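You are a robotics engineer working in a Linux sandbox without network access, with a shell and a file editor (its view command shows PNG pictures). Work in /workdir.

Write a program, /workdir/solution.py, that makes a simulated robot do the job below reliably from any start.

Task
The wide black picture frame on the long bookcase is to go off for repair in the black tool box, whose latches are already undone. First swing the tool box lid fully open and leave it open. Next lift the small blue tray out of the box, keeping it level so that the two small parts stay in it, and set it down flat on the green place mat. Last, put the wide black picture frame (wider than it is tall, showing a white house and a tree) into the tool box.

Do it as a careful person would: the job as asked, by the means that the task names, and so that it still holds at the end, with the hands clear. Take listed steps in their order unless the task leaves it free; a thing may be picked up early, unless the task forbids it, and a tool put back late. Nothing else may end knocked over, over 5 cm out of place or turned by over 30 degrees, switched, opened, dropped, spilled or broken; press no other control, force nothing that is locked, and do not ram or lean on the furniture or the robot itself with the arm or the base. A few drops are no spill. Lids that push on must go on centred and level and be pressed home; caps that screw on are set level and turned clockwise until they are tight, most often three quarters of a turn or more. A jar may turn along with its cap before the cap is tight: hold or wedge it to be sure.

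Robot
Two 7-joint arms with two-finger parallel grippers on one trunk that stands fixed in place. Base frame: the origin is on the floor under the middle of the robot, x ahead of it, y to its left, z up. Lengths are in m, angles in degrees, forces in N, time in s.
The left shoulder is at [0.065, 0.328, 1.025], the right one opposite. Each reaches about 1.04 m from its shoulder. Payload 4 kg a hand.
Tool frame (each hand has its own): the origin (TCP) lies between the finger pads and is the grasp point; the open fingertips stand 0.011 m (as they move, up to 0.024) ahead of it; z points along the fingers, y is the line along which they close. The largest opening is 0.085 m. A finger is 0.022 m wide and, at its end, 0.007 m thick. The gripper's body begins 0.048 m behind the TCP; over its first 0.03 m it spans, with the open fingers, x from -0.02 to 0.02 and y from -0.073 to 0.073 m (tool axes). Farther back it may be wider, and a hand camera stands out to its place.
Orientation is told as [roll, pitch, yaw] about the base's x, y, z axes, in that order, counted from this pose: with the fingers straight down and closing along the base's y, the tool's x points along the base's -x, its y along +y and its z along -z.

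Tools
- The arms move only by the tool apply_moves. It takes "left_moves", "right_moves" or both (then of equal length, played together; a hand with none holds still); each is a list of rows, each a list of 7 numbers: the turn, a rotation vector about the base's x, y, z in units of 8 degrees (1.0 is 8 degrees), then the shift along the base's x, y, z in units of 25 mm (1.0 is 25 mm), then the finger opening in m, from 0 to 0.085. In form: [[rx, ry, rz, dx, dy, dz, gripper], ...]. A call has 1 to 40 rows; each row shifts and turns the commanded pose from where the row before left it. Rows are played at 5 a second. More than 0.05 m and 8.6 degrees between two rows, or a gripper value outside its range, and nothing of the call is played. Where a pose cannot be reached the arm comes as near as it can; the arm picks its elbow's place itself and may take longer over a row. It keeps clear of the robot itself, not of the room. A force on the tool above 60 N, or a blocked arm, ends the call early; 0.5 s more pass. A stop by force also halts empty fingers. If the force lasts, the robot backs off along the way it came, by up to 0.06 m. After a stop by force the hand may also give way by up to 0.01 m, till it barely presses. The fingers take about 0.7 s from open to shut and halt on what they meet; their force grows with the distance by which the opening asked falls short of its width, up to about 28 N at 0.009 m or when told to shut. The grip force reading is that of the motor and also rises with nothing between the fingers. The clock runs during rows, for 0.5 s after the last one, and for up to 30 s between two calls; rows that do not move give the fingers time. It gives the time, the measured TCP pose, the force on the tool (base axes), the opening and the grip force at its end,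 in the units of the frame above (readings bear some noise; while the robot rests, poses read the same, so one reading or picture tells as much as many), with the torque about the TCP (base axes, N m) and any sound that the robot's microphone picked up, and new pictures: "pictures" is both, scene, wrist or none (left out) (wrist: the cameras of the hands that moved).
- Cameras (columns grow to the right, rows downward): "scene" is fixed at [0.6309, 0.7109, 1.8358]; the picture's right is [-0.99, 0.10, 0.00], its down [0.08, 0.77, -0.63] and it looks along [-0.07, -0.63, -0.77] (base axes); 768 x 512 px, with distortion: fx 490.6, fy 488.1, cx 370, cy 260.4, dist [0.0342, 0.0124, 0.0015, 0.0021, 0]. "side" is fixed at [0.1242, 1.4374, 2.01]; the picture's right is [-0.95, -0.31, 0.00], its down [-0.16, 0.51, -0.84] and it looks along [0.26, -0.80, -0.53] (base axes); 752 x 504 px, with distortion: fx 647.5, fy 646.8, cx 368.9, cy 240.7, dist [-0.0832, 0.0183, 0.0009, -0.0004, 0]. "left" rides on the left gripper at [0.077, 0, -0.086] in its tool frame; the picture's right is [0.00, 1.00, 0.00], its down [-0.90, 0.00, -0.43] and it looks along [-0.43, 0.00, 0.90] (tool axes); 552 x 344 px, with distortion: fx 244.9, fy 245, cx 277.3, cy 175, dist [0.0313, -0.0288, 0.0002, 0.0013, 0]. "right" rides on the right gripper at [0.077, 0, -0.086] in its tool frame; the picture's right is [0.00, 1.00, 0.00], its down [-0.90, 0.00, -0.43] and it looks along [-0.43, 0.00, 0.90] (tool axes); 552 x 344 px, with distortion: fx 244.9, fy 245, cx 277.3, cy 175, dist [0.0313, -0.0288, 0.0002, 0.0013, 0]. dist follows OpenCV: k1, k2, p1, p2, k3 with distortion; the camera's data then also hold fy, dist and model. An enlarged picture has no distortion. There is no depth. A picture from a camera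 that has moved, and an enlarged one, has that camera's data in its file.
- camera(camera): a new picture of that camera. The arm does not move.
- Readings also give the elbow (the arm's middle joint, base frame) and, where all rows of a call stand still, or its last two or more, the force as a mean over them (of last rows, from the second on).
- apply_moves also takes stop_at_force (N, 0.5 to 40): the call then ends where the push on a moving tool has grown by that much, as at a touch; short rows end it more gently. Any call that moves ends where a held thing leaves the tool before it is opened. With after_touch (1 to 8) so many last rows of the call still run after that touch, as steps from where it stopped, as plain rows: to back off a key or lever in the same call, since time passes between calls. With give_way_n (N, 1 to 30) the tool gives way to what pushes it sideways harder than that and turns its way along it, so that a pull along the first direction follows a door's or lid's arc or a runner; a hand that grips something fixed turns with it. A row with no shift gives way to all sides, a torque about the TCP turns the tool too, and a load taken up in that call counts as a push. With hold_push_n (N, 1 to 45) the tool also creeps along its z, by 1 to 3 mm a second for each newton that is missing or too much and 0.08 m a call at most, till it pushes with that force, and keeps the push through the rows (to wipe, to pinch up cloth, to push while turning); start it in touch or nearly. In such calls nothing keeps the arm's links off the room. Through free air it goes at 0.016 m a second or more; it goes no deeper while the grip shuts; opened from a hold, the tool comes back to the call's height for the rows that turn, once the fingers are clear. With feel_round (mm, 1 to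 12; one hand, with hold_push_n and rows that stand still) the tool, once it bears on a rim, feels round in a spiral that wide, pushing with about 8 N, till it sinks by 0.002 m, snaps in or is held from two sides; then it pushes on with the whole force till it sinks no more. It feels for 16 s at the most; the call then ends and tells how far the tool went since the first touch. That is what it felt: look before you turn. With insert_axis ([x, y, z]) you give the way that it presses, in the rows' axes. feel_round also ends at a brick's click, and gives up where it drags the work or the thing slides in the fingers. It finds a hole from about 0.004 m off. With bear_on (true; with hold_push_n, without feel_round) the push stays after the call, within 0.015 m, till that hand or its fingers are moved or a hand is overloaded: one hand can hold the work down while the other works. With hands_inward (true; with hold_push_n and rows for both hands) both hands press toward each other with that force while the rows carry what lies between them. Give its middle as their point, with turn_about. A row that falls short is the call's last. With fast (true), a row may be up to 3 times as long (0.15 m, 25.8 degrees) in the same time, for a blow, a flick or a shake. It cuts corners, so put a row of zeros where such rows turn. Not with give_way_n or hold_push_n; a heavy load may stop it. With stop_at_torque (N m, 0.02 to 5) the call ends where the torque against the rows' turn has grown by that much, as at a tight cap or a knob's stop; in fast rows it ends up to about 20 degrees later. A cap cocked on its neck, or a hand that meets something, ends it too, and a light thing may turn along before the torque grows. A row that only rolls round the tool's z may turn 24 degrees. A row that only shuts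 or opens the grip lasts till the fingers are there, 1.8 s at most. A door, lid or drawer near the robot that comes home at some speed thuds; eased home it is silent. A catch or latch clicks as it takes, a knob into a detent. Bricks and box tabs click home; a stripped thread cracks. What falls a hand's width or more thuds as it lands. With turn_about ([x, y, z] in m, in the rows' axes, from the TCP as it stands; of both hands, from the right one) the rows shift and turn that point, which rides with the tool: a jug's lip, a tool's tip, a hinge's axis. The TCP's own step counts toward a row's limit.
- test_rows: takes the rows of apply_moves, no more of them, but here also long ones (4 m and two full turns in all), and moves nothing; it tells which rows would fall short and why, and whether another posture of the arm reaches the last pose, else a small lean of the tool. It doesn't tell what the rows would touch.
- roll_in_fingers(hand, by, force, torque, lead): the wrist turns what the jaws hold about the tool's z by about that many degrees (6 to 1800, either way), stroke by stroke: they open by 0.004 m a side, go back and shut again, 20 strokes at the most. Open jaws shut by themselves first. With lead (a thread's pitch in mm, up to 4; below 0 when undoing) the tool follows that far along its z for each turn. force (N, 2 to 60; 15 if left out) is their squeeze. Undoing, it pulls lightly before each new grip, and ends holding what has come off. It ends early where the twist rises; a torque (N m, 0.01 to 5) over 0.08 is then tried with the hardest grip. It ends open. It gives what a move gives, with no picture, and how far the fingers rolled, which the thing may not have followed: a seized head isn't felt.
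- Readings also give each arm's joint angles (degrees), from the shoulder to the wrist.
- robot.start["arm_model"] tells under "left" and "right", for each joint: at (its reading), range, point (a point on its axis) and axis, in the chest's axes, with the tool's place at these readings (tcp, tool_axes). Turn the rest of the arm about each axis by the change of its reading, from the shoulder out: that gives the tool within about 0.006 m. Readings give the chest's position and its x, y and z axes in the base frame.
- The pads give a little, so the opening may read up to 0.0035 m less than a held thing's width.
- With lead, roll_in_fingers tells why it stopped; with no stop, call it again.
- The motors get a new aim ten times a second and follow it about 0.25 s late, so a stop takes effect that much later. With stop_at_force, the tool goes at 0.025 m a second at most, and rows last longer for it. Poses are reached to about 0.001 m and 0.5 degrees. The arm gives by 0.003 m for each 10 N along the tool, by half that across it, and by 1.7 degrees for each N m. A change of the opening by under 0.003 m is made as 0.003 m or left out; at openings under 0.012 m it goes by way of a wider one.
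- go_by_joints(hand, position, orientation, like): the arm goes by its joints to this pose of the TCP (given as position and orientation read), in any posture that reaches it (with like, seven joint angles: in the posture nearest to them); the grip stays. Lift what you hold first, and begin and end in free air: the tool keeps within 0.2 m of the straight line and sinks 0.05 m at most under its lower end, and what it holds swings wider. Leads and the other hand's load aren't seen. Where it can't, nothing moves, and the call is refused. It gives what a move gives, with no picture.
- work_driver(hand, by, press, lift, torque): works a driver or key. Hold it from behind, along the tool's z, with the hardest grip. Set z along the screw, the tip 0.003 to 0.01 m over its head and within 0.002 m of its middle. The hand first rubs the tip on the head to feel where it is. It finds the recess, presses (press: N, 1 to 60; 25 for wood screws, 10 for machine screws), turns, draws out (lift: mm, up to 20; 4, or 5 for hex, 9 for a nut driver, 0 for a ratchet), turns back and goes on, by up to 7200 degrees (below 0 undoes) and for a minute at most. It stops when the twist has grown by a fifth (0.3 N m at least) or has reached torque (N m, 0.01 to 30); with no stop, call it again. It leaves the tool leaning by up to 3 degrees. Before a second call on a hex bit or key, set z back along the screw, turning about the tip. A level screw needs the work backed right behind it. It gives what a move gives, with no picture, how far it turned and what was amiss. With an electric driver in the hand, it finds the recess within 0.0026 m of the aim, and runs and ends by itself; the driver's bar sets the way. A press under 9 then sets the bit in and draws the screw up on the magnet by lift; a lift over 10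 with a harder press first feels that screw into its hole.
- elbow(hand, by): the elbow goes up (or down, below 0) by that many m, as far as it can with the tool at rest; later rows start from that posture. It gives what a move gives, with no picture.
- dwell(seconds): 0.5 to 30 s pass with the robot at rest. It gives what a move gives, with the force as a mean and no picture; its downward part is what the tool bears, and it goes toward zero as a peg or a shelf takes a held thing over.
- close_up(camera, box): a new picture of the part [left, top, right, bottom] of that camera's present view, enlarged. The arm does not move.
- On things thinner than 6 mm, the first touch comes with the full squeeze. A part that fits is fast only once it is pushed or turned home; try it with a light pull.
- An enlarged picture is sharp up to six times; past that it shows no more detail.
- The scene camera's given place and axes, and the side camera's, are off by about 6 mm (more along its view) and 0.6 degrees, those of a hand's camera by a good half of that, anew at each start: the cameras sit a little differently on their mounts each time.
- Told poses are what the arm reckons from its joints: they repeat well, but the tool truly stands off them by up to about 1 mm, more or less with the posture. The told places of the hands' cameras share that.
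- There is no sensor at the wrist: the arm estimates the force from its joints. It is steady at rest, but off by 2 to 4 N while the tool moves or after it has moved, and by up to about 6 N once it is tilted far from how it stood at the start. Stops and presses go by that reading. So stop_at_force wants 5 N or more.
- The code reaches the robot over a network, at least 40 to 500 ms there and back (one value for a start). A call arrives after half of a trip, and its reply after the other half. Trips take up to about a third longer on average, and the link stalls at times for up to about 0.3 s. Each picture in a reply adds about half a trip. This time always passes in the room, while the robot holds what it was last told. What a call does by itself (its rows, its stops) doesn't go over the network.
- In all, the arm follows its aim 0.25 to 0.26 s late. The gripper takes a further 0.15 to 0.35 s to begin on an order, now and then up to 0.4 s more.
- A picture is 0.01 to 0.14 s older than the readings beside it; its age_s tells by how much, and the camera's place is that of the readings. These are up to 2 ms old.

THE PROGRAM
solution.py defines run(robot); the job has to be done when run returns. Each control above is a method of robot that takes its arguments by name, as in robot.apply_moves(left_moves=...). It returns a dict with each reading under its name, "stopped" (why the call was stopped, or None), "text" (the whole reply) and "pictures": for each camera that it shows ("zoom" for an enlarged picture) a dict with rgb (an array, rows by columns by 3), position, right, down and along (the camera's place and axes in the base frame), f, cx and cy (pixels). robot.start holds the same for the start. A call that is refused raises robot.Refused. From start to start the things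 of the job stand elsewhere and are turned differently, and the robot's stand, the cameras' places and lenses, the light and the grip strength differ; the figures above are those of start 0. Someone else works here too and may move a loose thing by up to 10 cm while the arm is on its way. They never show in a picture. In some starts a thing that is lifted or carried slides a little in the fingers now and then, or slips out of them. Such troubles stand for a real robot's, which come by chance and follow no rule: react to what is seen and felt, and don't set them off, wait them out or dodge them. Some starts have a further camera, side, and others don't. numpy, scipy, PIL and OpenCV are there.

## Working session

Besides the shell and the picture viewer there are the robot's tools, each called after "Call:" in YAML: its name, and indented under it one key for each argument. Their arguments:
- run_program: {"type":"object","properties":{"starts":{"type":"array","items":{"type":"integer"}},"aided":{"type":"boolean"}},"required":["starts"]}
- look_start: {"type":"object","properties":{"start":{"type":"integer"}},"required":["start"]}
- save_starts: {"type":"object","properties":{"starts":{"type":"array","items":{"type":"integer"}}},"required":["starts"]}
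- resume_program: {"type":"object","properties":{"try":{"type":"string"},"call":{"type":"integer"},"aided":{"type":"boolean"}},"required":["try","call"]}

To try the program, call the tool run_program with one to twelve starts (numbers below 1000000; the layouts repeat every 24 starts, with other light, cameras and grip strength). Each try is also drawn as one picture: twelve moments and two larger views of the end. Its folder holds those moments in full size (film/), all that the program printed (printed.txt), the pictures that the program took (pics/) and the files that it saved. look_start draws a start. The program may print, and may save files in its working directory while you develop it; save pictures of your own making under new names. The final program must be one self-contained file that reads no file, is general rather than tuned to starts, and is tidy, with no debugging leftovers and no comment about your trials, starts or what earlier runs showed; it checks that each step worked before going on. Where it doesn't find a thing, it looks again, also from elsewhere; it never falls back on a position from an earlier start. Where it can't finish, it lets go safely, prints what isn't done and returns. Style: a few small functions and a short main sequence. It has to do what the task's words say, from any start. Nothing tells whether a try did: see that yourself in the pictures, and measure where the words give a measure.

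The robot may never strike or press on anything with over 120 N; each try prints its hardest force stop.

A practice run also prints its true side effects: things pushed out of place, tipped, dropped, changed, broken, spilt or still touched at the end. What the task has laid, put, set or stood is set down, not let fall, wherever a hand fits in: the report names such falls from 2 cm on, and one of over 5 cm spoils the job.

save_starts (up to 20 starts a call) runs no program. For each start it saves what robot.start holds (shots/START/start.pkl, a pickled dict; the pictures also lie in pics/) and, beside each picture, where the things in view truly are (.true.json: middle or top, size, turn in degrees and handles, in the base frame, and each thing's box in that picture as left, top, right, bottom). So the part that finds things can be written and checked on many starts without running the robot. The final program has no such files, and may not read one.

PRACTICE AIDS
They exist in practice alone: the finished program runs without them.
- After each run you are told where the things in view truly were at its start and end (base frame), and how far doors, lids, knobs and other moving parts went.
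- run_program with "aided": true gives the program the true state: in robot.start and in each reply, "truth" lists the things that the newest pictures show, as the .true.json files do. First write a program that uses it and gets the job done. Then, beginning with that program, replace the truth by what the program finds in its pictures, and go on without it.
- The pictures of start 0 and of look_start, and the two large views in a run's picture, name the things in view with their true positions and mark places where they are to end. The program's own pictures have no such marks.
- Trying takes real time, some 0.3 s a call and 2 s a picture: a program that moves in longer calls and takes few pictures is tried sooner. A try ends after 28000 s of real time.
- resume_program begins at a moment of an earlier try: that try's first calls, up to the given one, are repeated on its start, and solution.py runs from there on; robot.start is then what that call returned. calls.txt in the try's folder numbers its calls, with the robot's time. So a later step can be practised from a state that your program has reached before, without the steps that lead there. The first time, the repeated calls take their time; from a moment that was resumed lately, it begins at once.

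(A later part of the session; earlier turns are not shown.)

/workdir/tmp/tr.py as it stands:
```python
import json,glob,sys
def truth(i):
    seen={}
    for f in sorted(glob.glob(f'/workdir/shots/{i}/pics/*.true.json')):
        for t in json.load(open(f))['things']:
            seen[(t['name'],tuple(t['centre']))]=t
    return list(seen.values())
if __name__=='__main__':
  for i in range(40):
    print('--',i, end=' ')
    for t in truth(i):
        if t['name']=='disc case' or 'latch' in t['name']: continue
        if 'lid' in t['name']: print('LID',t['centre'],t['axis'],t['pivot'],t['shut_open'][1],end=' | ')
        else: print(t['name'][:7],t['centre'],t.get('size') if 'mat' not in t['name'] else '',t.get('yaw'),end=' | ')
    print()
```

```bash
cd /workdir && cat src/a_geom.py src/b_see.py
```

```text
"""Open the tool box, move the blue tray to the green mat, stand the black frame in the box.

Things are found by fitting simple block models to the pictures. Grasps are chosen among many
candidates by reach and clearance, and every step is checked before the next one begins.
Poses are 4 x 4 matrices in the base frame; lengths are in m, angles in degrees.
"""
import copy
import itertools

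import cv2
import numpy as np
from scipy.spatial.transform import Rotation

SHELF = 0.93            # height of the bookcase top
HANDS = ("left", "right")


class Trouble(Exception):
    """A step could not be done this time."""


# ---------------------------------------------------------------- geometry

def shift(x=0.0, y=0.0, z=0.0):
    pose = np.eye(4)
    pose[:3, 3] = x, y, z
    return pose


def turn(axes, degrees):
    pose = np.eye(4)
    pose[:3, :3] = Rotation.from_euler(axes, degrees, degrees=True).as_matrix()
    return pose


def placed(x, y, yaw, z=SHELF):
    return shift(x, y, z) @ turn("z", yaw)


def inverse(pose):
    return np.linalg.inv(pose)


def apply(pose, points):
    """Points (n x 3) carried by one pose or by a stack of poses."""
    return points @ np.swapaxes(pose[..., :3, :3], -1, -2) + pose[..., None, :3, 3]


def difference(start, end):
    """The rotation vector and the shift that lead from one pose to another."""
    rotation = Rotation.from_matrix(end[:3, :3] @ start[:3, :3].T)
    return rotation.as_rotvec(degrees=True), end[:3, 3] - start[:3, 3]


def near(one, other, distance, angle):
    rotation, offset = difference(one, other)
    return np.linalg.norm(offset) < distance and np.linalg.norm(rotation) < angle


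def between(start, end, part):
    rotation, offset = difference(start, end)
    pose = shift(*(start[:3, 3] + part * offset))
    pose[:3, :3] = Rotation.from_rotvec(part * rotation, degrees=True).as_matrix() @ start[:3, :3]
    return pose


def heading(vector):
    return np.degrees(np.arctan2(vector[1], vector[0]))


def block(x, y, z, pose=np.eye(4)):
    """A cuboid, given by its three ranges in a frame, as (middle pose, half sizes)."""
    ranges = np.array([x, y, z], float)
    return pose @ shift(*ranges.mean(1)), np.ptp(ranges, axis=1) / 2


def moved(pose, blocks):
    return [(pose @ middle, half) for middle, half in blocks]


def grown(blocks, margin):
    return [(middle, half + margin) for middle, half in blocks]


def corners(blocks):
    signs = np.array(list(itertools.product((-1, 1), repeat=3)))
    return np.vstack([apply(middle, signs * half) for middle, half in blocks])


def surface(blocks, count):
    """About count points spread evenly over the blocks' faces, their normals, and the area of each."""
    area = sum(8 * half @ np.roll(half, 1) for _, half in blocks) / count
    points, normals = [], []
    for (middle, half), axis, side in itertools.product(blocks, range(3), (-1, 1)):
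        n = int(round(4 * half[axis - 1] * half[axis - 2] / area))
        face = np.full((n, 3), float(side))
        face[:, axis - 1] = 2 * (np.arange(n) + 0.5) / max(n, 1) - 1
        face[:, axis - 2] = 2 * ((np.arange(n) * 0.618034 + 0.5) % 1) - 1
        points.append(apply(middle, face * half))
        normals.append(np.tile(side * middle[:3, axis], (n, 1)))
    return np.vstack(points), np.vstack(normals), area


def clearance(poses, balls, blocks):
    """The least gap between balls (x, y, z, radius), carried by each of the poses, and the blocks."""
    gap = np.full(np.shape(poses)[:-2], np.inf)
    for middle, half in blocks:
        out = np.abs(apply(inverse(middle) @ poses, balls[:, :3])) - half
        distance = np.linalg.norm(np.maximum(out, 0), axis=-1) + np.minimum(out.max(-1), 0)
        gap = np.minimum(gap, (distance - balls[:, 3]).min(-1))
    return gap


# ---------------------------------------------------------------- the things
# Each thing's origin is the middle of its foot. The box's x points from its latches to its hinge.

RIM = 0.127             # height of the box's rim
FLOOR = 0.004           # height of the box's floor
OPEN = 100.0            # the lid's angle at its stop
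HINGE = shift(0.106, 0, 0.123)
LID_REACH = 0.209       # from the hinge to the lid's front face
WALL = 0.21             # from the box's middle to the wall behind it
EDGE = -0.137           # from the box's middle to the bookcase's front edge

SHUT_BOX = [block((-0.098, 0.098), (-0.195, 0.195), (0, 0.174))]
BODY = [block((-0.1, 0.1), (-0.197, 0.197), (0, RIM))]
LID = [block((-LID_REACH, -0.003), (-0.199, 0.199), (0.004, 0.055))]
BOX_WALLS = [block((-0.104, -0.093), (-0.2, 0.2), (0, RIM)), block((0.093, 0.112), (-0.2, 0.2), (0, RIM)),
             block((-0.1, 0.1), (-0.2, -0.189), (0, RIM)), block((-0.1, 0.1), (0.189, 0.2), (0, RIM))]
LATCHES = [block((-0.162, -0.1), (y - 0.026, y + 0.026), (0.082, 0.102)) for y in (-0.112, 0.112)]
BOOKCASE = [block((EDGE, WALL), (-2, 2), (-1, 0))]
BACK_WALL = [block((WALL, 1), (-2, 2), (-1, 2))]

MAT_TOP = 0.003
MAT = [block((-0.117, 0.117), (-0.097, 0.097), (0, MAT_TOP))]

TRAY_END, TRAY_SIDE, TRAY_TOP, TRAY_WALL = 0.065, 0.05, 0.02, 0.004
TRAY = [block((-TRAY_SIDE, TRAY_SIDE), (-TRAY_END, TRAY_END), (0, TRAY_TOP))]

# The frame faces its -y. SLAB is the middle of its bottom edge, with z up along the leaning slab.
FRAME_HALF, FRAME_TALL, FRAME_THICK, BORDER = 0.086, 0.1445, 0.012, 0.012
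SLAB = shift(0, -0.0256, 0.0012) @ turn("x", -12)
STRUT = shift(0, 0.0295, 0) @ turn("x", 18.5)
FRAME = [block((-FRAME_HALF, FRAME_HALF), (-FRAME_THICK / 2, FRAME_THICK / 2), (0, FRAME_TALL), SLAB),
         block((-0.026, 0.026), (-0.0015, 0.0015), (0, 0.094), STRUT)]


def lid_pose(box, angle):
    return box @ HINGE @ turn("y", angle)


def opened_box(box):
    return moved(box, BODY) + moved(lid_pose(box, OPEN), LID)


def finger_reach(opening):
    """How far the fingertips stand ahead of the TCP; they swing on links 57 mm long."""
    return np.sqrt(0.0573 ** 2 - (opening / 2 - 0.0055) ** 2) - 0.033


def finger_balls(opening):
    tip = finger_reach(opening)
    return np.array([(x, side * (opening / 2 + 0.004), tip - back, 0.0045)
                     for side in (-1, 1) for x in (-0.0065, 0.0065) for back in (0.0045, 0.014, 0.024, 0.034)])


def hand_balls(opening):
    """The gripper behind its finger pads, with camera, plug and wrist, as balls in the tool frame."""
    balls = [(0, 0, -0.07, 0.022), (0.084, 0, -0.1, 0.02), (0.055, 0, -0.115, 0.014)]
    balls += [(0, 0, z, 0.04) for z in np.arange(-0.13, -0.29, -0.025)] + [(0, 0, -0.31, 0.055)]
    for side in (-1, 1):
        balls += [(0, side * (opening / 2 + 0.016), -0.032, 0.016), (0, side * 0.03, -0.066, 0.019),
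                  (0, side * (0.044 + opening / 8), -0.06, 0.019), (0, side * 0.045, -0.088, 0.02),
                  (-0.04, side * 0.006, -0.098, 0.018), (-0.04, side * 0.006, -0.113, 0.018),
                  (0.06, side * 0.03, -0.155, 0.02), (0.06, side * 0.01, -0.155, 0.02)]
    return np.array(balls)


# ---------------------------------------------------------------- seeing

DARK, PHOTO, GREEN, BLUE = range(4)


def colour_evidence(rgb):
    """For each colour class a picture of how much each pixel speaks for it, from -1 to 1."""
    red, green, blue = cv2.GaussianBlur(rgb.astype(np.float32), (0, 0), 0.7).transpose(2, 0, 1)
    bright, warm = red + green + blue, red - blue
    blueness = ((blue - red) / (blue + red + 30) - 0.04) / 0.06
    dark = np.min([(0.52 - bright / np.percentile(bright, 88)) / 0.1,
                   (0.40 - warm / max(np.percentile(warm, 88), 1)) / 0.1, -blueness], axis=0)
    greenness = np.log(green + 8) - 0.7 * np.log(red + 8) - 0.3 * np.log(blue + 8)
    greenness = np.minimum((greenness - np.percentile(greenness, 25) - 0.125) / 0.06, (green - blue - 15) / 8)
    greenness[blueness > 0] = 0         # the tray may hide the mat
    return np.clip([dark, np.minimum(-dark, 0), greenness, blueness], -1, 1).astype(np.float32)


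class View:
    """One picture, freed of distortion, as colour evidence; there is none where the robot is in the way."""

    def __init__(self, picture, robot_balls):
        self.lens = np.array([[picture["f"], 0, picture["cx"]],
                              [0, picture.get("fy", picture["f"]), picture["cy"]], [0, 0, 1]], float)
        self.pose = shift(*picture["position"])
        self.pose[:3, :3] = np.transpose([picture["right"], picture["down"], picture["along"]])
        distortion = np.array(picture.get("dist", np.zeros(5)), float)
        self.maps = np.array([cv2.undistort(layer, self.lens, distortion)
                              for layer in colour_evidence(picture["rgb"])])
        height, width = self.maps.shape[1:]
        rays = np.dstack(np.broadcast_arrays(*np.meshgrid(np.arange(1.5, width, 4), np.arange(1.5, height, 4)), 1))
        rays = rays @ inverse(self.lens).T
        rays /= np.linalg.norm(rays, axis=-1, keepdims=True)
        seen, radius = apply(inverse(self.pose), robot_balls[:, :3]), robot_balls[:, 3] + 0.004
        tangent = np.sqrt(np.maximum((seen ** 2).sum(1) - radius ** 2, 0))
        hidden = ((rays @ seen.T > tangent) & (tangent > 0.03)).any(-1)
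        self.valid = cv2.resize(np.uint8(~hidden), (width, height), interpolation=cv2.INTER_NEAREST)
        self.valid[[0, -1]] = self.valid[:, [0, -1]] = 0

    def pixels(self, seen):
        """Columns and rows of points given in the camera's frame."""
        flat = seen[..., :2] / np.maximum(seen[..., 2:], 0.005)
        return flat * self.lens[[0, 1], [0, 1]] + self.lens[:2, 2]

    def outline(self, blocks):
        """The mask of the pixels that the blocks cover."""
        mask = np.zeros_like(self.valid)
        for one in blocks:
            pixels = self.pixels(apply(inverse(self.pose), corners([one])))
            cv2.fillConvexPoly(mask, cv2.convexHull(np.clip(pixels, -3e4, 3e4).round().astype(np.int32)), 1)
        return mask

    def without(self, blocks, margin=3):
        """This view with no evidence where the blocks are."""
        view = copy.copy(self)
        view.valid = self.valid & (1 - cv2.dilate(self.outline(blocks), np.ones((2 * margin + 1,) * 2, np.uint8)))
        return view


class Model:
    """Coloured points on a thing's surface, to be held against views."""

    def __init__(self, blocks, colour, count):
        self.points, self.normals, self.area = surface(blocks, count)
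        self.colours = colour(self.points, self.normals) if callable(colour) else np.full(len(self.points), colour)

    def measure(self, poses, views):
        """For each pose: the evidence summed over the area that it would cover, and that area."""
        support, extent = np.zeros((2, len(poses)))
        for view, first in itertools.product(views, range(0, len(poses), 2000)):
            part = slice(first, first + 2000)
            relative = (inverse(view.pose) @ poses[part]).astype(np.float32)
            seen = apply(relative, self.points.astype(np.float32))
            normals = self.normals.astype(np.float32) @ np.swapaxes(relative[:, :3, :3], 1, 2)
            facing = np.maximum(-np.einsum("pnk,pnk->pn", seen, normals), 0)
            pixels = np.rint(view.pixels(seen)).astype(int)
            column = np.clip(pixels[..., 0], 0, view.valid.shape[1] - 1)
            row = np.clip(pixels[..., 1], 0, view.valid.shape[0] - 1)
            weight = self.area * facing / np.einsum("pnk,pnk->pn", seen, seen) ** 1.5 * view.valid[row, column]
            support[part] += (weight * view.maps[self.colours, row, column]).sum(1)
            extent[part] += (weight * (self.colours != PHOTO)).sum(1)
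        return support, extent

    def match(self, poses, views, doubt=0.001):
        """How well the views agree with each pose, from -1 to 1; near 0 where it covers less than the doubt."""
        support, extent = self.measure(np.reshape(poses, (-1, 4, 4)), views)
        return support / (extent + doubt)

    def refine(self, pose, views, step=0.008):
        """The best pose near by, found by sliding and turning the thing on its support."""
        while step > 0.0004:
            origin = shift(*pose[:3, 3])
            trials = np.array([origin @ placed(step * x, step * y, 500 * step * yaw, 0) @ inverse(origin) @ pose
                               for x, y, yaw in itertools.product((0, -1, 1), repeat=3)])
            best = self.measure(trials, views)[0].argmax()
            pose, step = trials[best], step if best else step / 2
        return pose


def grid(xs, ys, yaws, base=np.eye(4)):
    """Poses at all the given places and turns in the base pose's frame."""
    spots = np.array([shift(x, y) for x in xs for y in ys])
    turns = np.array([turn("z", yaw) for yaw in yaws])
    return (base @ spots[:, None] @ turns[None]).reshape(-1, 4, 4)


def best_fit(blocks, colour, poses, views, tries=1):
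    """The best of the poses, refined, and how well it matches."""
    support, extent = Model(blocks, colour, 250).measure(poses, views)
    promise = support + 0.5 * extent            # a partial overlap counts for a start
    model, found = Model(blocks, colour, 5000), []
    for _ in range(tries):
        pose = poses[promise.argmax()]
        found.append(model.refine(pose, views))
        alike = np.linalg.norm(poses[:, :3, 3] - pose[:3, 3], axis=1) < 0.04
        promise[alike & (np.einsum("pij,ij->p", poses[:, :3, :3], pose[:3, :3]) > 2.7)] = -np.inf
    pose = found[model.measure(np.array(found), views)[0].argmax()]
    return pose, model.match(pose, views)[0]


def frame_colours(points, normals):
    """Dark, but for what lies behind the photo as seen from the front."""
    on_slab = apply(inverse(SLAB), points)
    photo = ((normals @ SLAB[:3, 1] < -0.8) & (np.abs(on_slab[:, 0]) < FRAME_HALF - BORDER)
             & ((np.abs(on_slab[:, 2] - FRAME_TALL / 2) < FRAME_TALL / 2 - BORDER) | (on_slab[:, 1] > 0)))
    return np.where(photo, PHOTO, DARK)


def locate_box(views):
    """The shut box, anywhere about the robot: a dark block in light surroundings, its hinge on the far side."""
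    places = np.arange(-1.1, 1.1, 0.03)
    poses = grid(places, places, np.arange(0, 360, 10), shift(z=SHELF))
    distance = np.linalg.norm(poses[:, :2, 3], axis=1)
    ahead = np.einsum("pk,pk->p", poses[:, :2, 0], poses[:, :2, 3])
    poses = poses[(distance < 1.05) & (ahead > 0.45) & (poses[:, 0, 3] > -0.1)]
    inside = Model(SHUT_BOX, DARK, 150).match(poses, views, 0.03)
    score = inside - np.maximum(Model(grown(SHUT_BOX, 0.07), DARK, 150).match(poses, views), 0)
    model = Model(SHUT_BOX, DARK, 8000)
    pose = model.refine(poses[score.argmax()], views)
    return pose, model.match(pose, views)[0]


def locate_mat(views, box):
    poses = grid(np.arange(-0.06, 0.14, 0.02), np.arange(-0.8, 0.8, 0.02), range(0, 180, 15), box)
    return best_fit(MAT, GREEN, poses, [view.without(opened_box(box)) for view in views])


def locate_frame(views, box):
    """The frame on the bookcase; the box and the dark shelves below the edge tell nothing about it."""
    below = [block((EDGE - 0.1, EDGE - 0.004), (y, y + 0.1), (-0.001, 0), box) for y in np.arange(-1, 1, 0.1)]
    views = [view.without(opened_box(box) + below) for view in views]
    sides = np.arange(0.22, 0.75, 0.015)
    poses = grid(np.arange(EDGE, WALL, 0.015), np.r_[-sides, sides], range(0, 360, 12), box)
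    return best_fit(FRAME, frame_colours, poses, views, tries=6)


def over_rim(view, box):
    """The view without those walls of the box that hide its inside."""
    x, y = (inverse(box) @ view.pose)[:2, 3]
    return view.without(moved(box, itertools.compress(BOX_WALLS, (x < -0.1, x > 0.1, y < -0.2, y > 0.2))))


def locate_tray(views, box):
    """The tray on the floor of the box or on the bookcase."""
    inside = grid(np.arange(-0.05, 0.051, 0.0125), np.arange(-0.14, 0.141, 0.0125), range(0, 180, 10),
                  box @ shift(z=FLOOR))
    sides = np.arange(0.25, 0.7, 0.015)
    outside = grid(np.arange(EDGE, WALL, 0.015), np.r_[-sides, sides], range(0, 180, 15), box @ shift(z=MAT_TOP))
    return best_fit(TRAY, BLUE, np.vstack([inside, outside]), [over_rim(view, box) for view in views])


def lid_angle(views, box):
    angles = np.arange(0, 112, 2.0)
    poses = np.array([lid_pose(box, angle) for angle in angles])
    views = [view.without(moved(box, BODY), margin=0) for view in views]
    return angles[Model(LID, DARK, 3000).measure(poses, views)[0].argmax()]
```

```bash
cd /workdir && cat src/c_arm.py src/d_plan.py
```

```text
# ---------------------------------------------------------------- the arms

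UPPER_ARM, FOREARM, WRIST = 0.421, 0.314, 0.31
FAST, GENTLE, CREEP = 0.04, 0.012, 0.002        # the length of a row
WIDE = 0.085


def pointing(azimuth, pitch, roll=0.0):
    """Fingers down with the camera ahead, then pitched forward, faced round and rolled."""
    return turn("z", azimuth) @ turn("y", -pitch) @ turn("x", 180) @ turn("z", roll)


def fill_in(way, step=0.02, angle=8.0):
    """The poses along a way, no farther apart than a step and an angle."""
    poses = [way[0]]
    for start, end in zip(way, way[1:]):
        rotation, offset = difference(start, end)
        count = int(np.ceil(max(np.linalg.norm(offset) / step, np.linalg.norm(rotation) / angle, 1e-6)))
        poses += [between(start, end, (n + 1) / count) for n in range(count)]
    return np.array(poses)


class Arm:
    def __init__(self, robot, name):
        self.robot, self.name = robot, name
        self.reading = robot.start
        self.opening = WIDE
        self.shoulder = np.add(robot.start["chest position"], robot.start["arm_model"][name]["point"][1])

    def read(self, what):
        return np.array(self.reading[f"{self.name}_{what}"], float)

    @property
    def pose(self):
        return shift(*self.read("position")) @ turn("xyz", self.read("orientation")) @ turn("y", 180)

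    def balls(self):
        """The whole arm as balls in the base frame."""
        hand = np.vstack([finger_balls(self.read("opening")), hand_balls(self.read("opening"))])
        hand[:, :3] = apply(self.pose, hand[:, :3])
        joints = [self.shoulder, self.read("elbow"), (self.pose @ shift(z=-WRIST))[:3, 3]]
        links = np.vstack([np.linspace(start, end, 12) for start, end in zip(joints, joints[1:])])
        return np.vstack([hand, np.c_[links, np.full(len(links), 0.06)]])

    def strain(self, poses):
        """How near the poses come to the limits of reach and wrist bend: 0 is easy, infinite is too far."""
        along = poses[..., :3, 2]
        span = poses[..., :3, 3] - WRIST * along - self.shoulder
        length = np.linalg.norm(span, axis=-1)
        span = span / length[..., None]
        up = np.array([0, 0, 1.0]) - span[..., 2:] * span
        up /= np.linalg.norm(up, axis=-1, keepdims=True)
        cosine = np.clip((length ** 2 + FOREARM ** 2 - UPPER_ARM ** 2) / (2 * length * FOREARM), -1, 1)[..., None]
        forearm = cosine * span - np.sqrt(1 - cosine ** 2) * up
        bend = np.degrees(np.arccos(np.clip((forearm * along).sum(-1), -1, 1)))
        worst = np.max([(length - 0.64) / 0.088, (0.34 - length) / 0.08, (bend - 92) / 24], axis=0)
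        return np.where(worst > 1, np.inf, np.maximum(worst, 0) ** 2)

    def rows(self, way, step, angle):
        poses = fill_in([self.pose, *way], step, angle)
        steps = [difference(start, end) for start, end in zip(poses, poses[1:])]
        return [[*(rotation / 8).tolist(), *(offset / 0.025).tolist(), self.opening] for rotation, offset in steps]

    def can_follow(self, way):
        reply = self.robot.test_rows(**{f"{self.name}_moves": self.rows(way, 1.0, 90)})
        return not any("fall short" in key for key in reply)

    def play(self, rows, **options):
        for first in range(0, len(rows), 40):
            self.reading = self.robot.apply_moves(**{f"{self.name}_moves": rows[first:first + 40]}, **options)
            if self.reading["stopped"]:
                return False
        return True

    def move(self, way, step=FAST, **options):
        """Follow the way to its end; a stop or a shortfall is trouble."""
        self.play(self.rows(way, step, min(7.5, 350 * step)), **options)
        if not near(self.pose, way[-1], 0.008, 4):
            raise Trouble(f"the {self.name} hand did not get there ({self.reading['stopped'] or 'out of reach'})")

    def touch(self, goal, step=CREEP):
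        """Go toward the goal till something is felt; tells whether something was."""
        return not self.play(self.rows([goal], step, 2), stop_at_force=5.0)

    def grip(self, opening):
        self.opening = opening
        self.play([[0, 0, 0, 0, 0, 0, opening]] * 3)

    def holds(self, width):
        """Whether the fingers are kept apart by a thing of about that width."""
        return abs(self.read("opening") - width) < 0.004 and self.read("opening") > self.opening + 0.002

    def ready(self, target=None, azimuth=0.0):
        """A pose in free air, close to the body, from which the hand's camera looks toward a target or an azimuth."""
        if target is not None:
            azimuth = heading(target[:2, 3] - self.shoulder[:2])
        return placed(*self.shoulder[:2], azimuth, 1.26) @ shift(0.36) @ pointing(0, 52)

    def rest(self):
        """Draw the empty hand back and up, and go to the ready pose with the elbow up and the wrist untwisted."""
        home = self.ready()
        if near(self.pose, home, 0.005, 2):
            return
        if np.linalg.norm(self.pose[:2, 3] - self.shoulder[:2]) > 0.38:
            back = self.pose @ shift(z=-0.055)
            self.move([back, shift(z=max(SHELF + RIM + 0.05 - back[2, 3], 0)) @ back], GENTLE)
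            self.move([self.ready(self.pose)])
        self.opening = WIDE
        self.move([shift(z=max(home[2, 3] - 0.04 - self.pose[2, 3], 0)) @ self.pose])
        orientation = Rotation.from_matrix((home @ turn("y", 180))[:3, :3]).as_euler("xyz", degrees=True)
        self.reading = self.robot.go_by_joints(hand=self.name, position=home[:3, 3].tolist(),
                                               orientation=orientation.tolist(), like=[0, -23, 0, 102, 0, 50, 0])


# ---------------------------------------------------------------- choosing ways

LIP, LIP_WIDTH = shift(-0.22, 0, 0.007), 0.07       # the tab on the lid's front, in the hinge's frame
TRAY_OPENING, FRAME_OPENING = 0.032, 0.055
CARRY = RIM + 0.022     # the height at which a load passes over the rim


def whole_hand(opening):
    return np.vstack([finger_balls(opening), hand_balls(opening)])


def as_balls(blocks, count=250):
    points = np.vstack([surface(blocks, count)[0], corners(blocks)])
    return np.c_[points, np.zeros(len(points))]


def carried(pose, balls):
    return np.c_[apply(pose, balls[:, :3]), balls[:, 3]]


def box_obstacles(box):
    """What a hand or its load must keep off when the lid stands open."""
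    return moved(box, BOX_WALLS + LATCHES + BACK_WALL) + moved(lid_pose(box, OPEN), LID)


def swing(start, ends):
    """The angle of the turn from one pose to each of the others."""
    cosine = ((start[..., :3, :3] * ends[..., :3, :3]).sum((-1, -2)) - 1) / 2
    return np.degrees(np.arccos(np.clip(cosine, -1, 1)))


def first_that_works(arm, ways, what):
    for way in itertools.islice(ways, 40):
        if arm.can_follow(way):
            return way
    raise Trouble(f"no way to the {what} was found")


def lip_pose(box, angle, stance):
    """Where the hand is when it has the lip's two ends between the lower corners of its pads."""
    lip = (lid_pose(box, angle) @ LIP)[:3, 3]
    corner = shift(-0.005 * np.sign(stance[2, 0]), 0, finger_reach(LIP_WIDTH) - 0.006)
    return placed(*lip[:2], heading(box[:2, 0]), lip[2]) @ stance @ inverse(corner)


def lid_ways(arm, box):
    """Ways to come to the lip and swing it, the easiest first. The lip pivots, so the hand keeps its stance."""
    options = []
    for pitch, roll in itertools.product((90, 83, 76), (0, 180)):
        arc = [lip_pose(box, angle, pointing(0, pitch, roll)) for angle in np.linspace(0, OPEN, 5)]
        way = [arc[0] @ shift(z=-0.035), *arc, arc[-1] @ shift(z=-0.055)]
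        cost = arm.strain(np.array(way)).max() + (90 - pitch) / 40 + swing(arm.pose, way[0]) / 180
        obstacles = moved(box, grown(SHUT_BOX, 0.005) + LATCHES + BOOKCASE)
        if cost < np.inf and clearance(fill_in([arm.pose, way[0]]), whole_hand(WIDE), obstacles).min() > 0.005:
            options.append((cost, way))
    return (way for _, way in sorted(options, key=lambda option: option[0]))


def tray_grasps():
    """Pinches of the tray's wall, as tool poses in the tray's frame, each with its cost."""
    walls = [(yaw, TRAY_END - 0.002) for yaw in (0, 180)] + [(yaw, TRAY_SIDE - 0.002) for yaw in (90, 270)]
    for (yaw, wall), along, facing, pitch in itertools.product(walls, (0, 0.008, -0.008, 0.016, -0.016),
                                                               (0, 180), range(-10, 30, 5)):
        height = FLOOR + 0.002 + 0.024 * np.cos(np.radians(pitch)) + 0.011 * abs(np.sin(np.radians(pitch)))
        yield turn("z", yaw) @ shift(along, wall, height) @ pointing(facing, pitch), abs(along) / 0.03 + abs(pitch) / 60


def tray_places(box, mat):
    """Tray poses well inside the mat, and what stands in the way there: the box, and whatever is past the mat."""
    spots = grid((-0.02, 0, 0.02), (-0.015, 0, 0.015), range(0, 360, 15), mat @ shift(z=MAT_TOP))
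    spots = spots[(np.abs(apply(inverse(mat) @ spots, corners(TRAY))[..., :2]) < MAT[0][1][:2] - 0.012).all((1, 2))]
    extent = apply(inverse(box) @ mat, corners(MAT))[:, 1]
    beyond = (extent.max() + 0.01, 2) if extent.mean() > 0 else (-2, extent.min() - 0.01)
    return spots, box_obstacles(box) + [block((EDGE, WALL), beyond, (0, 0.14), box)]


def over(pose, height):
    """The pose of a thing moved straight up till its foot is at that height above the bookcase."""
    return shift(z=SHELF + height - pose[2, 3]) @ pose


def toward(arm, pose, distance):
    """The pose moved level toward the arm's shoulder."""
    direction = arm.shoulder[:2] - pose[:2, 3]
    return shift(*(distance * direction / np.linalg.norm(direction))) @ pose


def tray_ways(arm, box, tray, mat):
    """Ways (above, grasp, lifted, over the mat, on the mat) that keep the tray level, the best first."""
    spots, obstacles = tray_places(box, mat)
    hand = whole_hand(TRAY_OPENING)
    lifted = toward(arm, over(tray, CARRY), 0.02)
    options = []
    for grasp, cost in tray_grasps():
        gap = clearance(tray @ grasp, hand, obstacles)
        cost += arm.strain(np.array([tray @ grasp, lifted @ grasp])).max() + swing(arm.pose, tray @ grasp) / 120
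        if gap < 0.004 or cost == np.inf:
            continue
        gaps = clearance(spots @ grasp, hand, obstacles)
        costs = (cost + 0.008 / gap + np.where(gaps > 0.004, 0.008 / np.maximum(gaps, 0.004), np.inf)
                 + arm.strain(shift(z=CARRY) @ spots @ grasp) + swing(tray, spots) / 180
                 + np.linalg.norm(spots[:, :2, 3] - mat[:2, 3], axis=1) / 0.06)
        options += [(costs[n], grasp, spots[n]) for n in np.argsort(costs)[:4] if costs[n] < np.inf]
    for _, grasp, spot in sorted(options, key=lambda option: option[0]):
        above = toward(arm, over(tray, max(RIM - 0.02, 0.06)), 0.01) @ grasp
        way = [above, tray @ grasp, lifted @ grasp, over(spot, CARRY) @ grasp, spot @ grasp]
        load = np.vstack([hand, carried(inverse(grasp), as_balls(TRAY, 100))])
        if (clearance(fill_in([arm.pose, *way[:2]]), hand, obstacles).min() > 0.004
                and clearance(fill_in(way[1:]), load, obstacles).min() > 0.002):
            yield way


def frame_grasps():
    """Pinches of the frame's top edge, as tool poses in the frame's own frame, each with its cost."""
    for along, slant, facing in itertools.product((0, 0.025, -0.025, 0.05, -0.05), range(-60, 61, 15), (0, 180)):
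        depth = 0.008 * np.cos(np.radians(slant)) ** 2
        grasp = SLAB @ shift(along, 0, FRAME_TALL - depth) @ turn("y", slant) @ pointing(facing, 0)
        if clearance(grasp, hand_balls(0.0), FRAME) > 0.004:
            yield grasp, (along / 0.045) ** 2 + (slant / 60) ** 2


def tipped(angle):
    """The frame tipped forward over its bottom edge, or (below 0) back over the foot of its strut."""
    edge = shift(0, -0.026 if angle > 0 else 0.03, 0)
    return edge @ turn("x", angle) @ inverse(edge)


def frame_places(box):
    """Poses in which the frame stands on the floor of the box, and how far each is from its walls."""
    spots = grid((-0.025, 0, 0.025), np.arange(-0.12, 0.121, 0.03), range(0, 360, 10), box @ shift(z=FLOOR))
    gaps = clearance(spots, as_balls(FRAME, 400), moved(box, BOX_WALLS))
    return spots[gaps > 0.016], gaps[gaps > 0.016]


def frame_ways(arm, box, frame):
    """Ways (hover, astride, shut, raised, lifted, over the box, in the box) for the frame, the best first.

    Where the hand cannot line up with the frame, it comes astride the top edge at a slant and tips the
    frame toward itself before it shuts.
    """
    obstacles = box_obstacles(box)
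    hand = whole_hand(FRAME_OPENING)
    spots, room = frame_places(box)
    options = []
    for grasp, base_cost in frame_grasps():
        gaps = clearance(spots @ grasp, hand, obstacles)
        place_costs = (np.where(gaps > 0.008, 0.008 / np.maximum(gaps, 0.008), np.inf) + 0.015 / room
                       + arm.strain(shift(z=CARRY) @ spots @ grasp))
        for tip in (0, 8, -8, 16, -16, 24, -24, 32, -32):
            shut = frame @ tipped(tip) @ grasp
            astride = shift(*((frame @ grasp)[:3, 3] - shut[:3, 3])) @ shut
            picks = np.array([astride @ shift(z=-0.06), astride, shut, shift(z=0.02) @ shut])
            cost = base_cost + (tip / 14) ** 2 + arm.strain(picks).max() + swing(arm.pose, shut) / 120
            if cost < np.inf and clearance(picks, hand, obstacles).min() > 0.008:
                costs = cost + place_costs + swing(shut, spots @ grasp) / 150
                options += [(costs[n], grasp, picks, spots[n]) for n in np.argsort(costs)[:3] if costs[n] < np.inf]
    for _, grasp, picks, spot in sorted(options, key=lambda option: option[0]):
        load = np.vstack([hand, carried(inverse(grasp), as_balls(FRAME))])
        if clearance(fill_in([arm.pose, picks[0]]), hand, obstacles + moved(frame, FRAME)).min() < 0.008:
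            continue
        for pull in (0.03, 0.09, 0.15, 0.21):
            way = [*picks, toward(arm, shift(z=CARRY) @ picks[2], pull), over(spot, CARRY) @ grasp, spot @ grasp]
            poses = fill_in(way[3:])
            if arm.strain(poses).max() < np.inf and clearance(poses, load, obstacles).min() > 0.004:
                yield way
                break
```

```bash
cd /workdir && cat src/e_steps.py dev/debug.py dev/off.py dev/t_plan.py
```

```text
# ---------------------------------------------------------------- the job

class Cell:
    """The robot's arms and cameras, and where the box was last seen."""

    def __init__(self, robot):
        self.robot = robot
        self.arms = [Arm(robot, name) for name in HANDS]
        self.box = None

    def look(self, *cameras):
        balls = np.vstack([arm.balls() for arm in self.arms])
        return [View(self.robot.camera(camera=name)["pictures"][name], balls)
                for name in cameras or self.robot.start["pictures"]]

    def nearest(self, pose):
        return min(self.arms, key=lambda arm: np.linalg.norm(arm.shoulder - pose[:3, 3]))

    def rest(self):
        for arm in self.arms:
            arm.rest()

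    def find(self, what, locate, least):
        """Look for a thing; where it is not seen, turn the hands' cameras to either side and look again."""
        for azimuth in (None, -30, 30):
            if azimuth:
                self.rest()
                for arm in self.arms:
                    arm.move([arm.ready(azimuth=azimuth)])
            pose, match = locate(self.look())
            if match > least:
                return pose
        raise Trouble(f"the {what} was not found")


def find_box(cell):
    box = cell.find("tool box", locate_box, 0.6)
    arm = cell.nearest(box)
    arm.move([arm.ready(box)])
    cell.box = Model(SHUT_BOX, DARK, 20000).refine(box, cell.look(*HANDS))


def pinch_lip(arm, box, stance):
    """Feel for the lid's front and shut the fingers on its lip; tells where that shows the box to be."""
    for sideways in (0, 0.008, -0.008):
        guess = box @ shift(y=sideways)
        arm.move([lip_pose(guess, 0, stance) @ shift(z=back) for back in (-0.025, -0.008)], GENTLE)
        arm.touch(lip_pose(guess, 0, stance) @ shift(z=0.017), CREEP / 2)
        tips = apply(inverse(guess) @ arm.pose, np.array([(x, 0, finger_reach(WIDE)) for x in (-0.011, 0.011)]))
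        ahead = tips[:, 0].max() - HINGE[0, 3] + LID_REACH
        if ahead > -0.009:              # else a fingertip has met the lip itself
            arm.move([lip_pose(guess @ shift(ahead), 0, stance)], CREEP)
            arm.grip(LIP_WIDTH - 0.01)
            if arm.holds(LIP_WIDTH):
                return guess @ shift(ahead)
            arm.grip(WIDE)
    raise Trouble("the lid's lip was missed")


def open_lid(cell):
    if cell.box is None or lid_angle(cell.look(), cell.box) < 75:
        find_box(cell)
        arm = cell.nearest(cell.box)
        way = first_that_works(arm, lid_ways(arm, cell.box), "lid")
        stance = inverse(cell.box) @ way[0]
        stance[:3, 3] = 0
        arm.move(way[:1])
        cell.look(arm.name)
        cell.box = pinch_lip(arm, cell.box, stance)
        try:
            arm.move([lip_pose(cell.box, angle, stance) for angle in np.arange(2.5, OPEN + 1, 2.5)], GENTLE)
        finally:
            arm.grip(WIDE)
        arm.rest()
        if lid_angle(cell.look(), cell.box) < 75:
            raise Trouble("the lid did not stay open")


def approach(cell, arm, what, locate, least, ways, pose):
    """Hover over a thing, and look and plan again from there till it is seen twice at the same place."""
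    for _ in range(6):
        arm.move(first_that_works(arm, ways(pose), what)[:1])
        before, (pose, match) = pose, locate(cell.look())
        if match < least:
            raise Trouble(f"the {what} is not where it was")
        if np.linalg.norm(pose[:3, 3] - before[:3, 3]) < 0.015:
            way = first_that_works(arm, ways(pose), what)
            arm.move(way[:1])
            return pose, way
    raise Trouble(f"the {what} was not seen at the same place twice")


def confirm(cell, arm, what, blocks, colour, pose):
    """Make sure that the thing between the open fingers is still where the plan has it."""
    model, views = Model(blocks, colour, 3000), cell.look(arm.name)
    seen = model.refine(pose, views, 0.004)
    print(" * confirm", what, (seen - pose)[:2, 3] * 1000, np.linalg.norm(difference(seen, pose)[0]), model.match(seen, views))
    if model.match(seen, views)[0] < 0.2 or not near(seen, pose, 0.012, 10):
        raise Trouble(f"the {what} has been moved")


def set_down(arm, goal):
    """Lower the load till it bears; it may hang lower than it did, but not by much."""
    arm.touch(shift(z=0.03) @ goal, GENTLE)
    while arm.pose[2, 3] > goal[2, 3] - 0.005:
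        height = arm.pose[2, 3]
        arm.touch(shift(z=-0.008) @ goal)
        if height - arm.pose[2, 3] < 0.004 or arm.pose[2, 3] < goal[2, 3] + 0.004:
            break
    if arm.pose[2, 3] > goal[2, 3] + 0.035:
        raise Trouble("the load met something on its way down")


def carry(arm, what, width, grasp, way):
    """Shut the fingers, follow the way, and let go at its end; after trouble the load is put back instead."""
    opening = arm.opening
    try:
        arm.grip(0.0)
        if not arm.holds(width):
            raise Trouble(f"the {what} was missed")
        for pose in way[:-1]:
            arm.move([pose], GENTLE)
        set_down(arm, way[-1])
        if not arm.holds(width):
            raise Trouble(f"the {what} slipped out")
    except Trouble:
        if arm.holds(width):
            arm.move([shift(z=way[-3][2, 3] - arm.pose[2, 3]) @ arm.pose, *way[-3::-1]], GENTLE)
            set_down(arm, grasp)
        raise
    finally:
        arm.grip(opening)


def on_mat(tray, mat):
    return (np.abs(apply(inverse(mat) @ tray, corners(TRAY))[:, :2]) < MAT[0][1][:2]).all()


def move_tray(cell):
    box = cell.box

    def locate(views):
        return locate_tray(views, box)

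    mat = cell.find("mat", lambda views: locate_mat(views, box), 0.25)
    arm = cell.nearest(between(box, mat, 0.3))
    arm.move([arm.ready(box)])
    tray = cell.find("tray", locate, 0.4)
    if not on_mat(tray, mat):
        arm.grip(TRAY_OPENING)
        tray, way = approach(cell, arm, "tray", locate, 0.4, lambda pose: tray_ways(arm, box, pose, mat), tray)
        arm.move(way[1:2], GENTLE)
        confirm(cell, arm, "tray", TRAY, BLUE, tray)
        carry(arm, "tray", TRAY_WALL, way[1], way[2:])
        arm.rest()
        views = cell.look()
        tray, match = locate(views)
        if match < 0.4 or not on_mat(tray, locate_mat(views, box)[0]):
            raise Trouble("the tray is not seen on the mat")


def stow_frame(cell):
    box = cell.box

    def locate(views):
        return locate_frame(views, box)

    frame = cell.find("frame", locate, 0.15)
    arm = cell.nearest(frame)
    arm.move([arm.ready(frame)])
    arm.grip(FRAME_OPENING)
    frame, way = approach(cell, arm, "frame", locate, 0.15, lambda pose: frame_ways(arm, box, pose), frame)
    arm.move(way[1:2], GENTLE)
    confirm(cell, arm, "frame", FRAME, frame_colours, frame)
    arm.move(way[2:3], CREEP)
    carry(arm, "frame", FRAME_THICK, way[2], way[3:])
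    arm.rest()
    if locate(cell.look())[1] > 0.15:
        raise Trouble("the frame is still on the bookcase")


def attempt(cell, step, tries=4):
    """Do a step, and after trouble clear the hands and do it again; tells whether it got done."""
    for _ in range(tries):
        try:
            cell.rest()
            step(cell)
            return True
        except (Trouble, cell.robot.Refused) as trouble:
            print(f"{step.__name__}: {trouble}")
    return False


def run(robot):
    cell = Cell(robot)
    steps = {"open the lid": open_lid, "set the tray on the mat": move_tray, "put the frame in the box": stow_frame}
    for what in list(steps):
        if not attempt(cell, steps[what]):
            break
        del steps[what]
    attempt(cell, Cell.rest)
    print("Not done: " + "; ".join(steps) if steps else "Done.")


# ================================================================ development only
import pickle, time, traceback
np.set_printoptions(suppress=True, precision=1, linewidth=220)
TRUE = {}
LOG = []
_out = open('log.txt', 'w')
_print = print


def print(*a):
    _print(*a, file=_out); _out.flush()
    if not str(a[0]).startswith((' ', 'lid')): _print(*a)


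def _true(things):
    for t in things or []:
        if t['name'] == 'tool box lid':
            a = heading(t['axis']) - 90
            TRUE['box'] = placed(t['pivot'][0], t['pivot'][1], a) @ shift(-0.106); TRUE['lid'] = t['now']
        if t['name'] == 'cork place mat': TRUE['mat'] = placed(*t['centre'][:2], t['yaw'] + 90)
        if t['name'] == 'label dish': TRUE['tray'] = placed(*t['centre'][:2], t['yaw'] + 90, t['foot_top_z'][0])
        if t['name'] == 'picture frame' and abs(t['size'][0] - 0.172) < .002:
            TRUE['frame'] = placed(*t['centre'][:2], t['yaw'], t['foot_top_z'][0])


def _err(name, a, sym=360):
    s = '%s at %s yaw %.1f' % (name, (a[:3, 3] * 1000).round(), heading(a[:2, 0]))
    if name in TRUE:
        b = TRUE[name]; d = heading(a[:2, 0]) - heading(b[:2, 0])
        s += ' ERR %s' % np.r_[(a[:3, 3] - b[:3, 3]) * 1000, (d + sym / 2) % sym - sym / 2]
    return s


class _Spy:
    def __init__(s, robot):
        s._r = robot; s.start = robot.start; s.Refused = robot.Refused; s.n = 0
        _true(robot.start.get('truth')); LOG.append(('start', {}, robot.start))

    def __getattr__(s, name):
        f = getattr(s._r, name)

        def call(**k):
            s.n += 1
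            rows = k.get('left_moves') or k.get('right_moves')
            spy = name == 'apply_moves' and 'truth' in s.start and rows[-1][6] == 0.0
            if spy: k['pictures'] = 'wrist'
            try:
                r = f(**k)
            except s._r.Refused as e:
                print('  #%d %s REFUSED %s' % (s.n, name, e)); raise
            _true(r.get('truth')); LOG.append((name, k, r))
            if name == 'test_rows':
                if any('short' in key for key in r): print('  #%d test %s' % (s.n, r['text'][:150]))
            elif name in ('camera', 'close_up'):
                if 'truth' in r and LOG[-2][0] != 'camera': print('  #%d look' % s.n, [(t['name'][:9], t['centre'], t.get('tilt', t.get('now'))) for t in r['truth'] if t['name'] in ('label dish', 'tool box lid') or t['name'] == 'picture frame' and abs(t['size'][0] - 0.172) < .002])
            else:
                h = k.get('hand') or ('left' if 'left_moves' in k else 'right')
                extra = {a: b for a, b in k.items() if 'moves' not in a and a not in ('hand', 'position', 'orientation', 'like')}
                print('  #%d %s t%.0f n%d p%s o%s F%s op%.1f q%s %s %s %s' % (
                    s.n, h[0], r['time'], len(k.get(h + '_moves', [])), np.array(r[h + '_position']) * 1000, np.array(r[h + '_orientation']).round().astype(int),
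                    np.array(r[h + '_contact_force']), r[h + '_opening'] * 1000, np.array(r[h + '_joint angles']).round().astype(int),
                    extra or '', (r['stopped'] or '')[:70], [(a, b) for a, b in r.items() if 'sound' in a or 'heard' in a] or ''))
                if spy: print('      held', [(t['name'][:9], ((np.array(t['centre']) - r[h + '_position']) * 1000).round().tolist(), t.get('tilt')) for t in r['truth'] if t['name'] in ('label dish', 'picture frame') and np.linalg.norm(np.array(t['centre']) - r[h + '_position']) < 0.2])
            return r
        return call


def _watch(fn, name, sym):
    def call(*a, **k):
        t = time.process_time(); r = fn(*a, **k)
        print(' *', _err(name, r[0], sym), 'match %.2f' % r[1], '%.1fs' % (time.process_time() - t)); return r
    return call


locate_box = _watch(locate_box, 'box', 360)
locate_mat = _watch(locate_mat, 'mat', 180)
locate_tray = _watch(locate_tray, 'tray', 180)
locate_frame = _watch(locate_frame, 'frame', 360)
_la = lid_angle
lid_angle = lambda *a: (lambda r: (print(' * lid', r, TRUE.get('lid')), r)[1])(_la(*a))
Cell.__setattr__ = lambda s, k, v: (object.__setattr__(s, k, v), k == 'box' and v is not None and print(' * cell', _err('box', v)))[0]
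_run = run


def run(robot):
    try:
        _run(_Spy(robot))
    except Exception:
        print(traceback.format_exc())
    finally:
        pickle.dump(LOG, open('log.pkl', 'wb'))
"""offline harness: load logs, rebuild views"""
import sys,pickle,time,glob,os
exec(''.join(open(f).read() for f in sorted(glob.glob('/workdir/src/[a-e]_*.py'))))
np.set_printoptions(suppress=True,precision=1,linewidth=220)
def true_poses(things,o=None):
    o={} if o is None else o
    for t in things or []:
        if t['name']=='tool box lid':
            a=heading(t['axis'])-90; o['box']=placed(t['pivot'][0],t['pivot'][1],a)@shift(-0.106); o['lid']=t['now']
        if t['name']=='cork place mat': o['mat']=placed(*t['centre'][:2],t['yaw']+90)
        if t['name']=='label dish': o['tray']=placed(*t['centre'][:2],t['yaw']+90,t['foot_top_z'][0]); o['tray_t']=t
        if t['name']=='picture frame' and abs(t['size'][0]-0.172)<.002: o['frame']=placed(*t['centre'][:2],t['yaw'],t['foot_top_z'][0]); o['frame_t']=t
    return o
def err(a,b,sym=360):
    d=heading(a[:2,0])-heading(b[:2,0]); return np.r_[(a[:2,3]-b[:2,3])*1000,(d+sym/2)%sym-sym/2]
class Fake:
    def __init__(s,st): s.start=st
def looks(run):
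    """list of dicts: n, pics{name:picture}, arms, truth"""
    L=pickle.load(open(f'{run}/log.pkl','rb')); arms=[Arm(Fake(L[0][2]),h) for h in HANDS]; T=true_poses(L[0][2].get('truth')); out=[]; prev=None
    for n,(name,k,r) in enumerate(L):
        true_poses(r.get('truth'),T)
        if 'left_position' in r:
            for a in arms: a.reading=r
        if name=='camera':
            if prev!='camera' or k['camera'] in out[-1]['pics']: out.append(dict(n=n,pics={},arms=[copy.copy(a) for a in arms],balls=np.vstack([a.balls() for a in arms])))
            out[-1]['pics'].update(r['pictures']); out[-1]['T']=dict(T)
        prev=name
    return out
def views(l,*names): return [View(l['pics'][c],l['balls']) for c in (names or l['pics']) if c in l['pics']]
def undist(p):
    K=np.array([[p['f'],0,p['cx']],[0,p.get('fy',p['f']),p['cy']],[0,0,1.]]); return cv2.undistort(p['rgb'],K,np.array(p.get('dist',np.zeros(5)),float))
def draw(im,v,blocks,col):
    for b in blocks:
        c=apply(inverse(v.pose),corners([b]))
        px=v.pixels(c)
        for i in range(8):
            for j in (1,2,4):
                if not i&j and c[i,2]>0.02 and c[i|j,2]>0.02: cv2.line(im,tuple((px[i]*16).round().astype(int).tolist()),tuple((px[i|j]*16).round().astype(int).tolist()),col,1,cv2.LINE_AA,4)
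def panel(l,c,layer=None,shapes=(),w=552,g=0.7):
    v=View(l['pics'][c],l['balls']); im=(255*(undist(l['pics'][c])/255.)**g).astype(np.uint8)
    if layer is not None: im=np.repeat((127+127*v.maps[layer]*v.valid).astype(np.uint8)[...,None],3,2)
    im=np.ascontiguousarray(im)
    for b,col in shapes: draw(im,v,b,col)
    return cv2.resize(im,(w,int(w*0.65)),interpolation=cv2.INTER_AREA)
def save(name,ims,cols):
    ims=list(ims)
    while len(ims)%cols: ims.append(np.zeros_like(ims[0]))
    cv2.imwrite('/workdir/tmp/'+name,np.vstack([np.hstack(ims[i:i+cols]) for i in range(0,len(ims),cols)])[...,::-1])
import sys; sys.path.insert(0,'/workdir/tmp'); sys.path.insert(0,'/workdir/dev')
from off import *
from tr import truth
def setpose(a,P):
    a.reading=dict(a.reading); a.reading[a.name+'_position']=P[:3,3]; a.reading[a.name+'_orientation']=Rotation.from_matrix((P@turn('y',180))[:3,:3]).as_euler('xyz',degrees=True)
def desc(P):
    z=P[:3,2]; return 'p%s tilt%.0f az%.0f cam%.0f'%((P[:3,3]*100).round(),np.degrees(np.arccos(-z[2])),heading(z),heading(P[:3,0]))
def scene(i):
    s=pickle.load(open(f'/workdir/shots/{i}/start.pkl','rb')); T=true_poses(truth(i)); arms=[Arm(Fake(s),h) for h in HANDS]
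    return T,(lambda p:min(arms,key=lambda a:np.linalg.norm(a.shoulder-p[:3,3])))
if __name__=='__main__':
  for i in map(int,sys.argv[1:]):
    T,nearest=scene(i); box=T['box']; t=time.time()
    a=nearest(box); setpose(a,a.ready(box)); p=next(lid_ways(a,box),None); print(i,'lid',a.name[0],p and 'tilt%.0f'%np.degrees(np.arccos(-p[1][2,2])),end=' ')
    tray=box@shift(z=FLOOR); a=nearest(between(box,T['mat'],0.3)); setpose(a,a.ready(box))
    p=next(tray_ways(a,box,tray,T['mat']),None); print('| tray',a.name[0],p and 'tilt%.0f'%np.degrees(np.arccos(-p[1][2,2])),p and '%.2f'%a.strain(np.array(p)).max(),end=' ')
    a=nearest(T['frame']); setpose(a,a.ready(T['frame']))
    p=next(frame_ways(a,box,T['frame']),None); print('| frame',(inverse(box)@T['frame'])[:2,3]*100,round(heading((inverse(box)@T['frame'])[:2,0])),a.name[0],p and desc(p[1]),p and 'drag %.0f'%(1000*np.linalg.norm(p[1][:3,3]-p[2][:3,3])),'->',p and desc(p[-1]),p and '%.2f'%a.strain(np.array(p)).max(),'%.1fs'%(time.time()-t))
```

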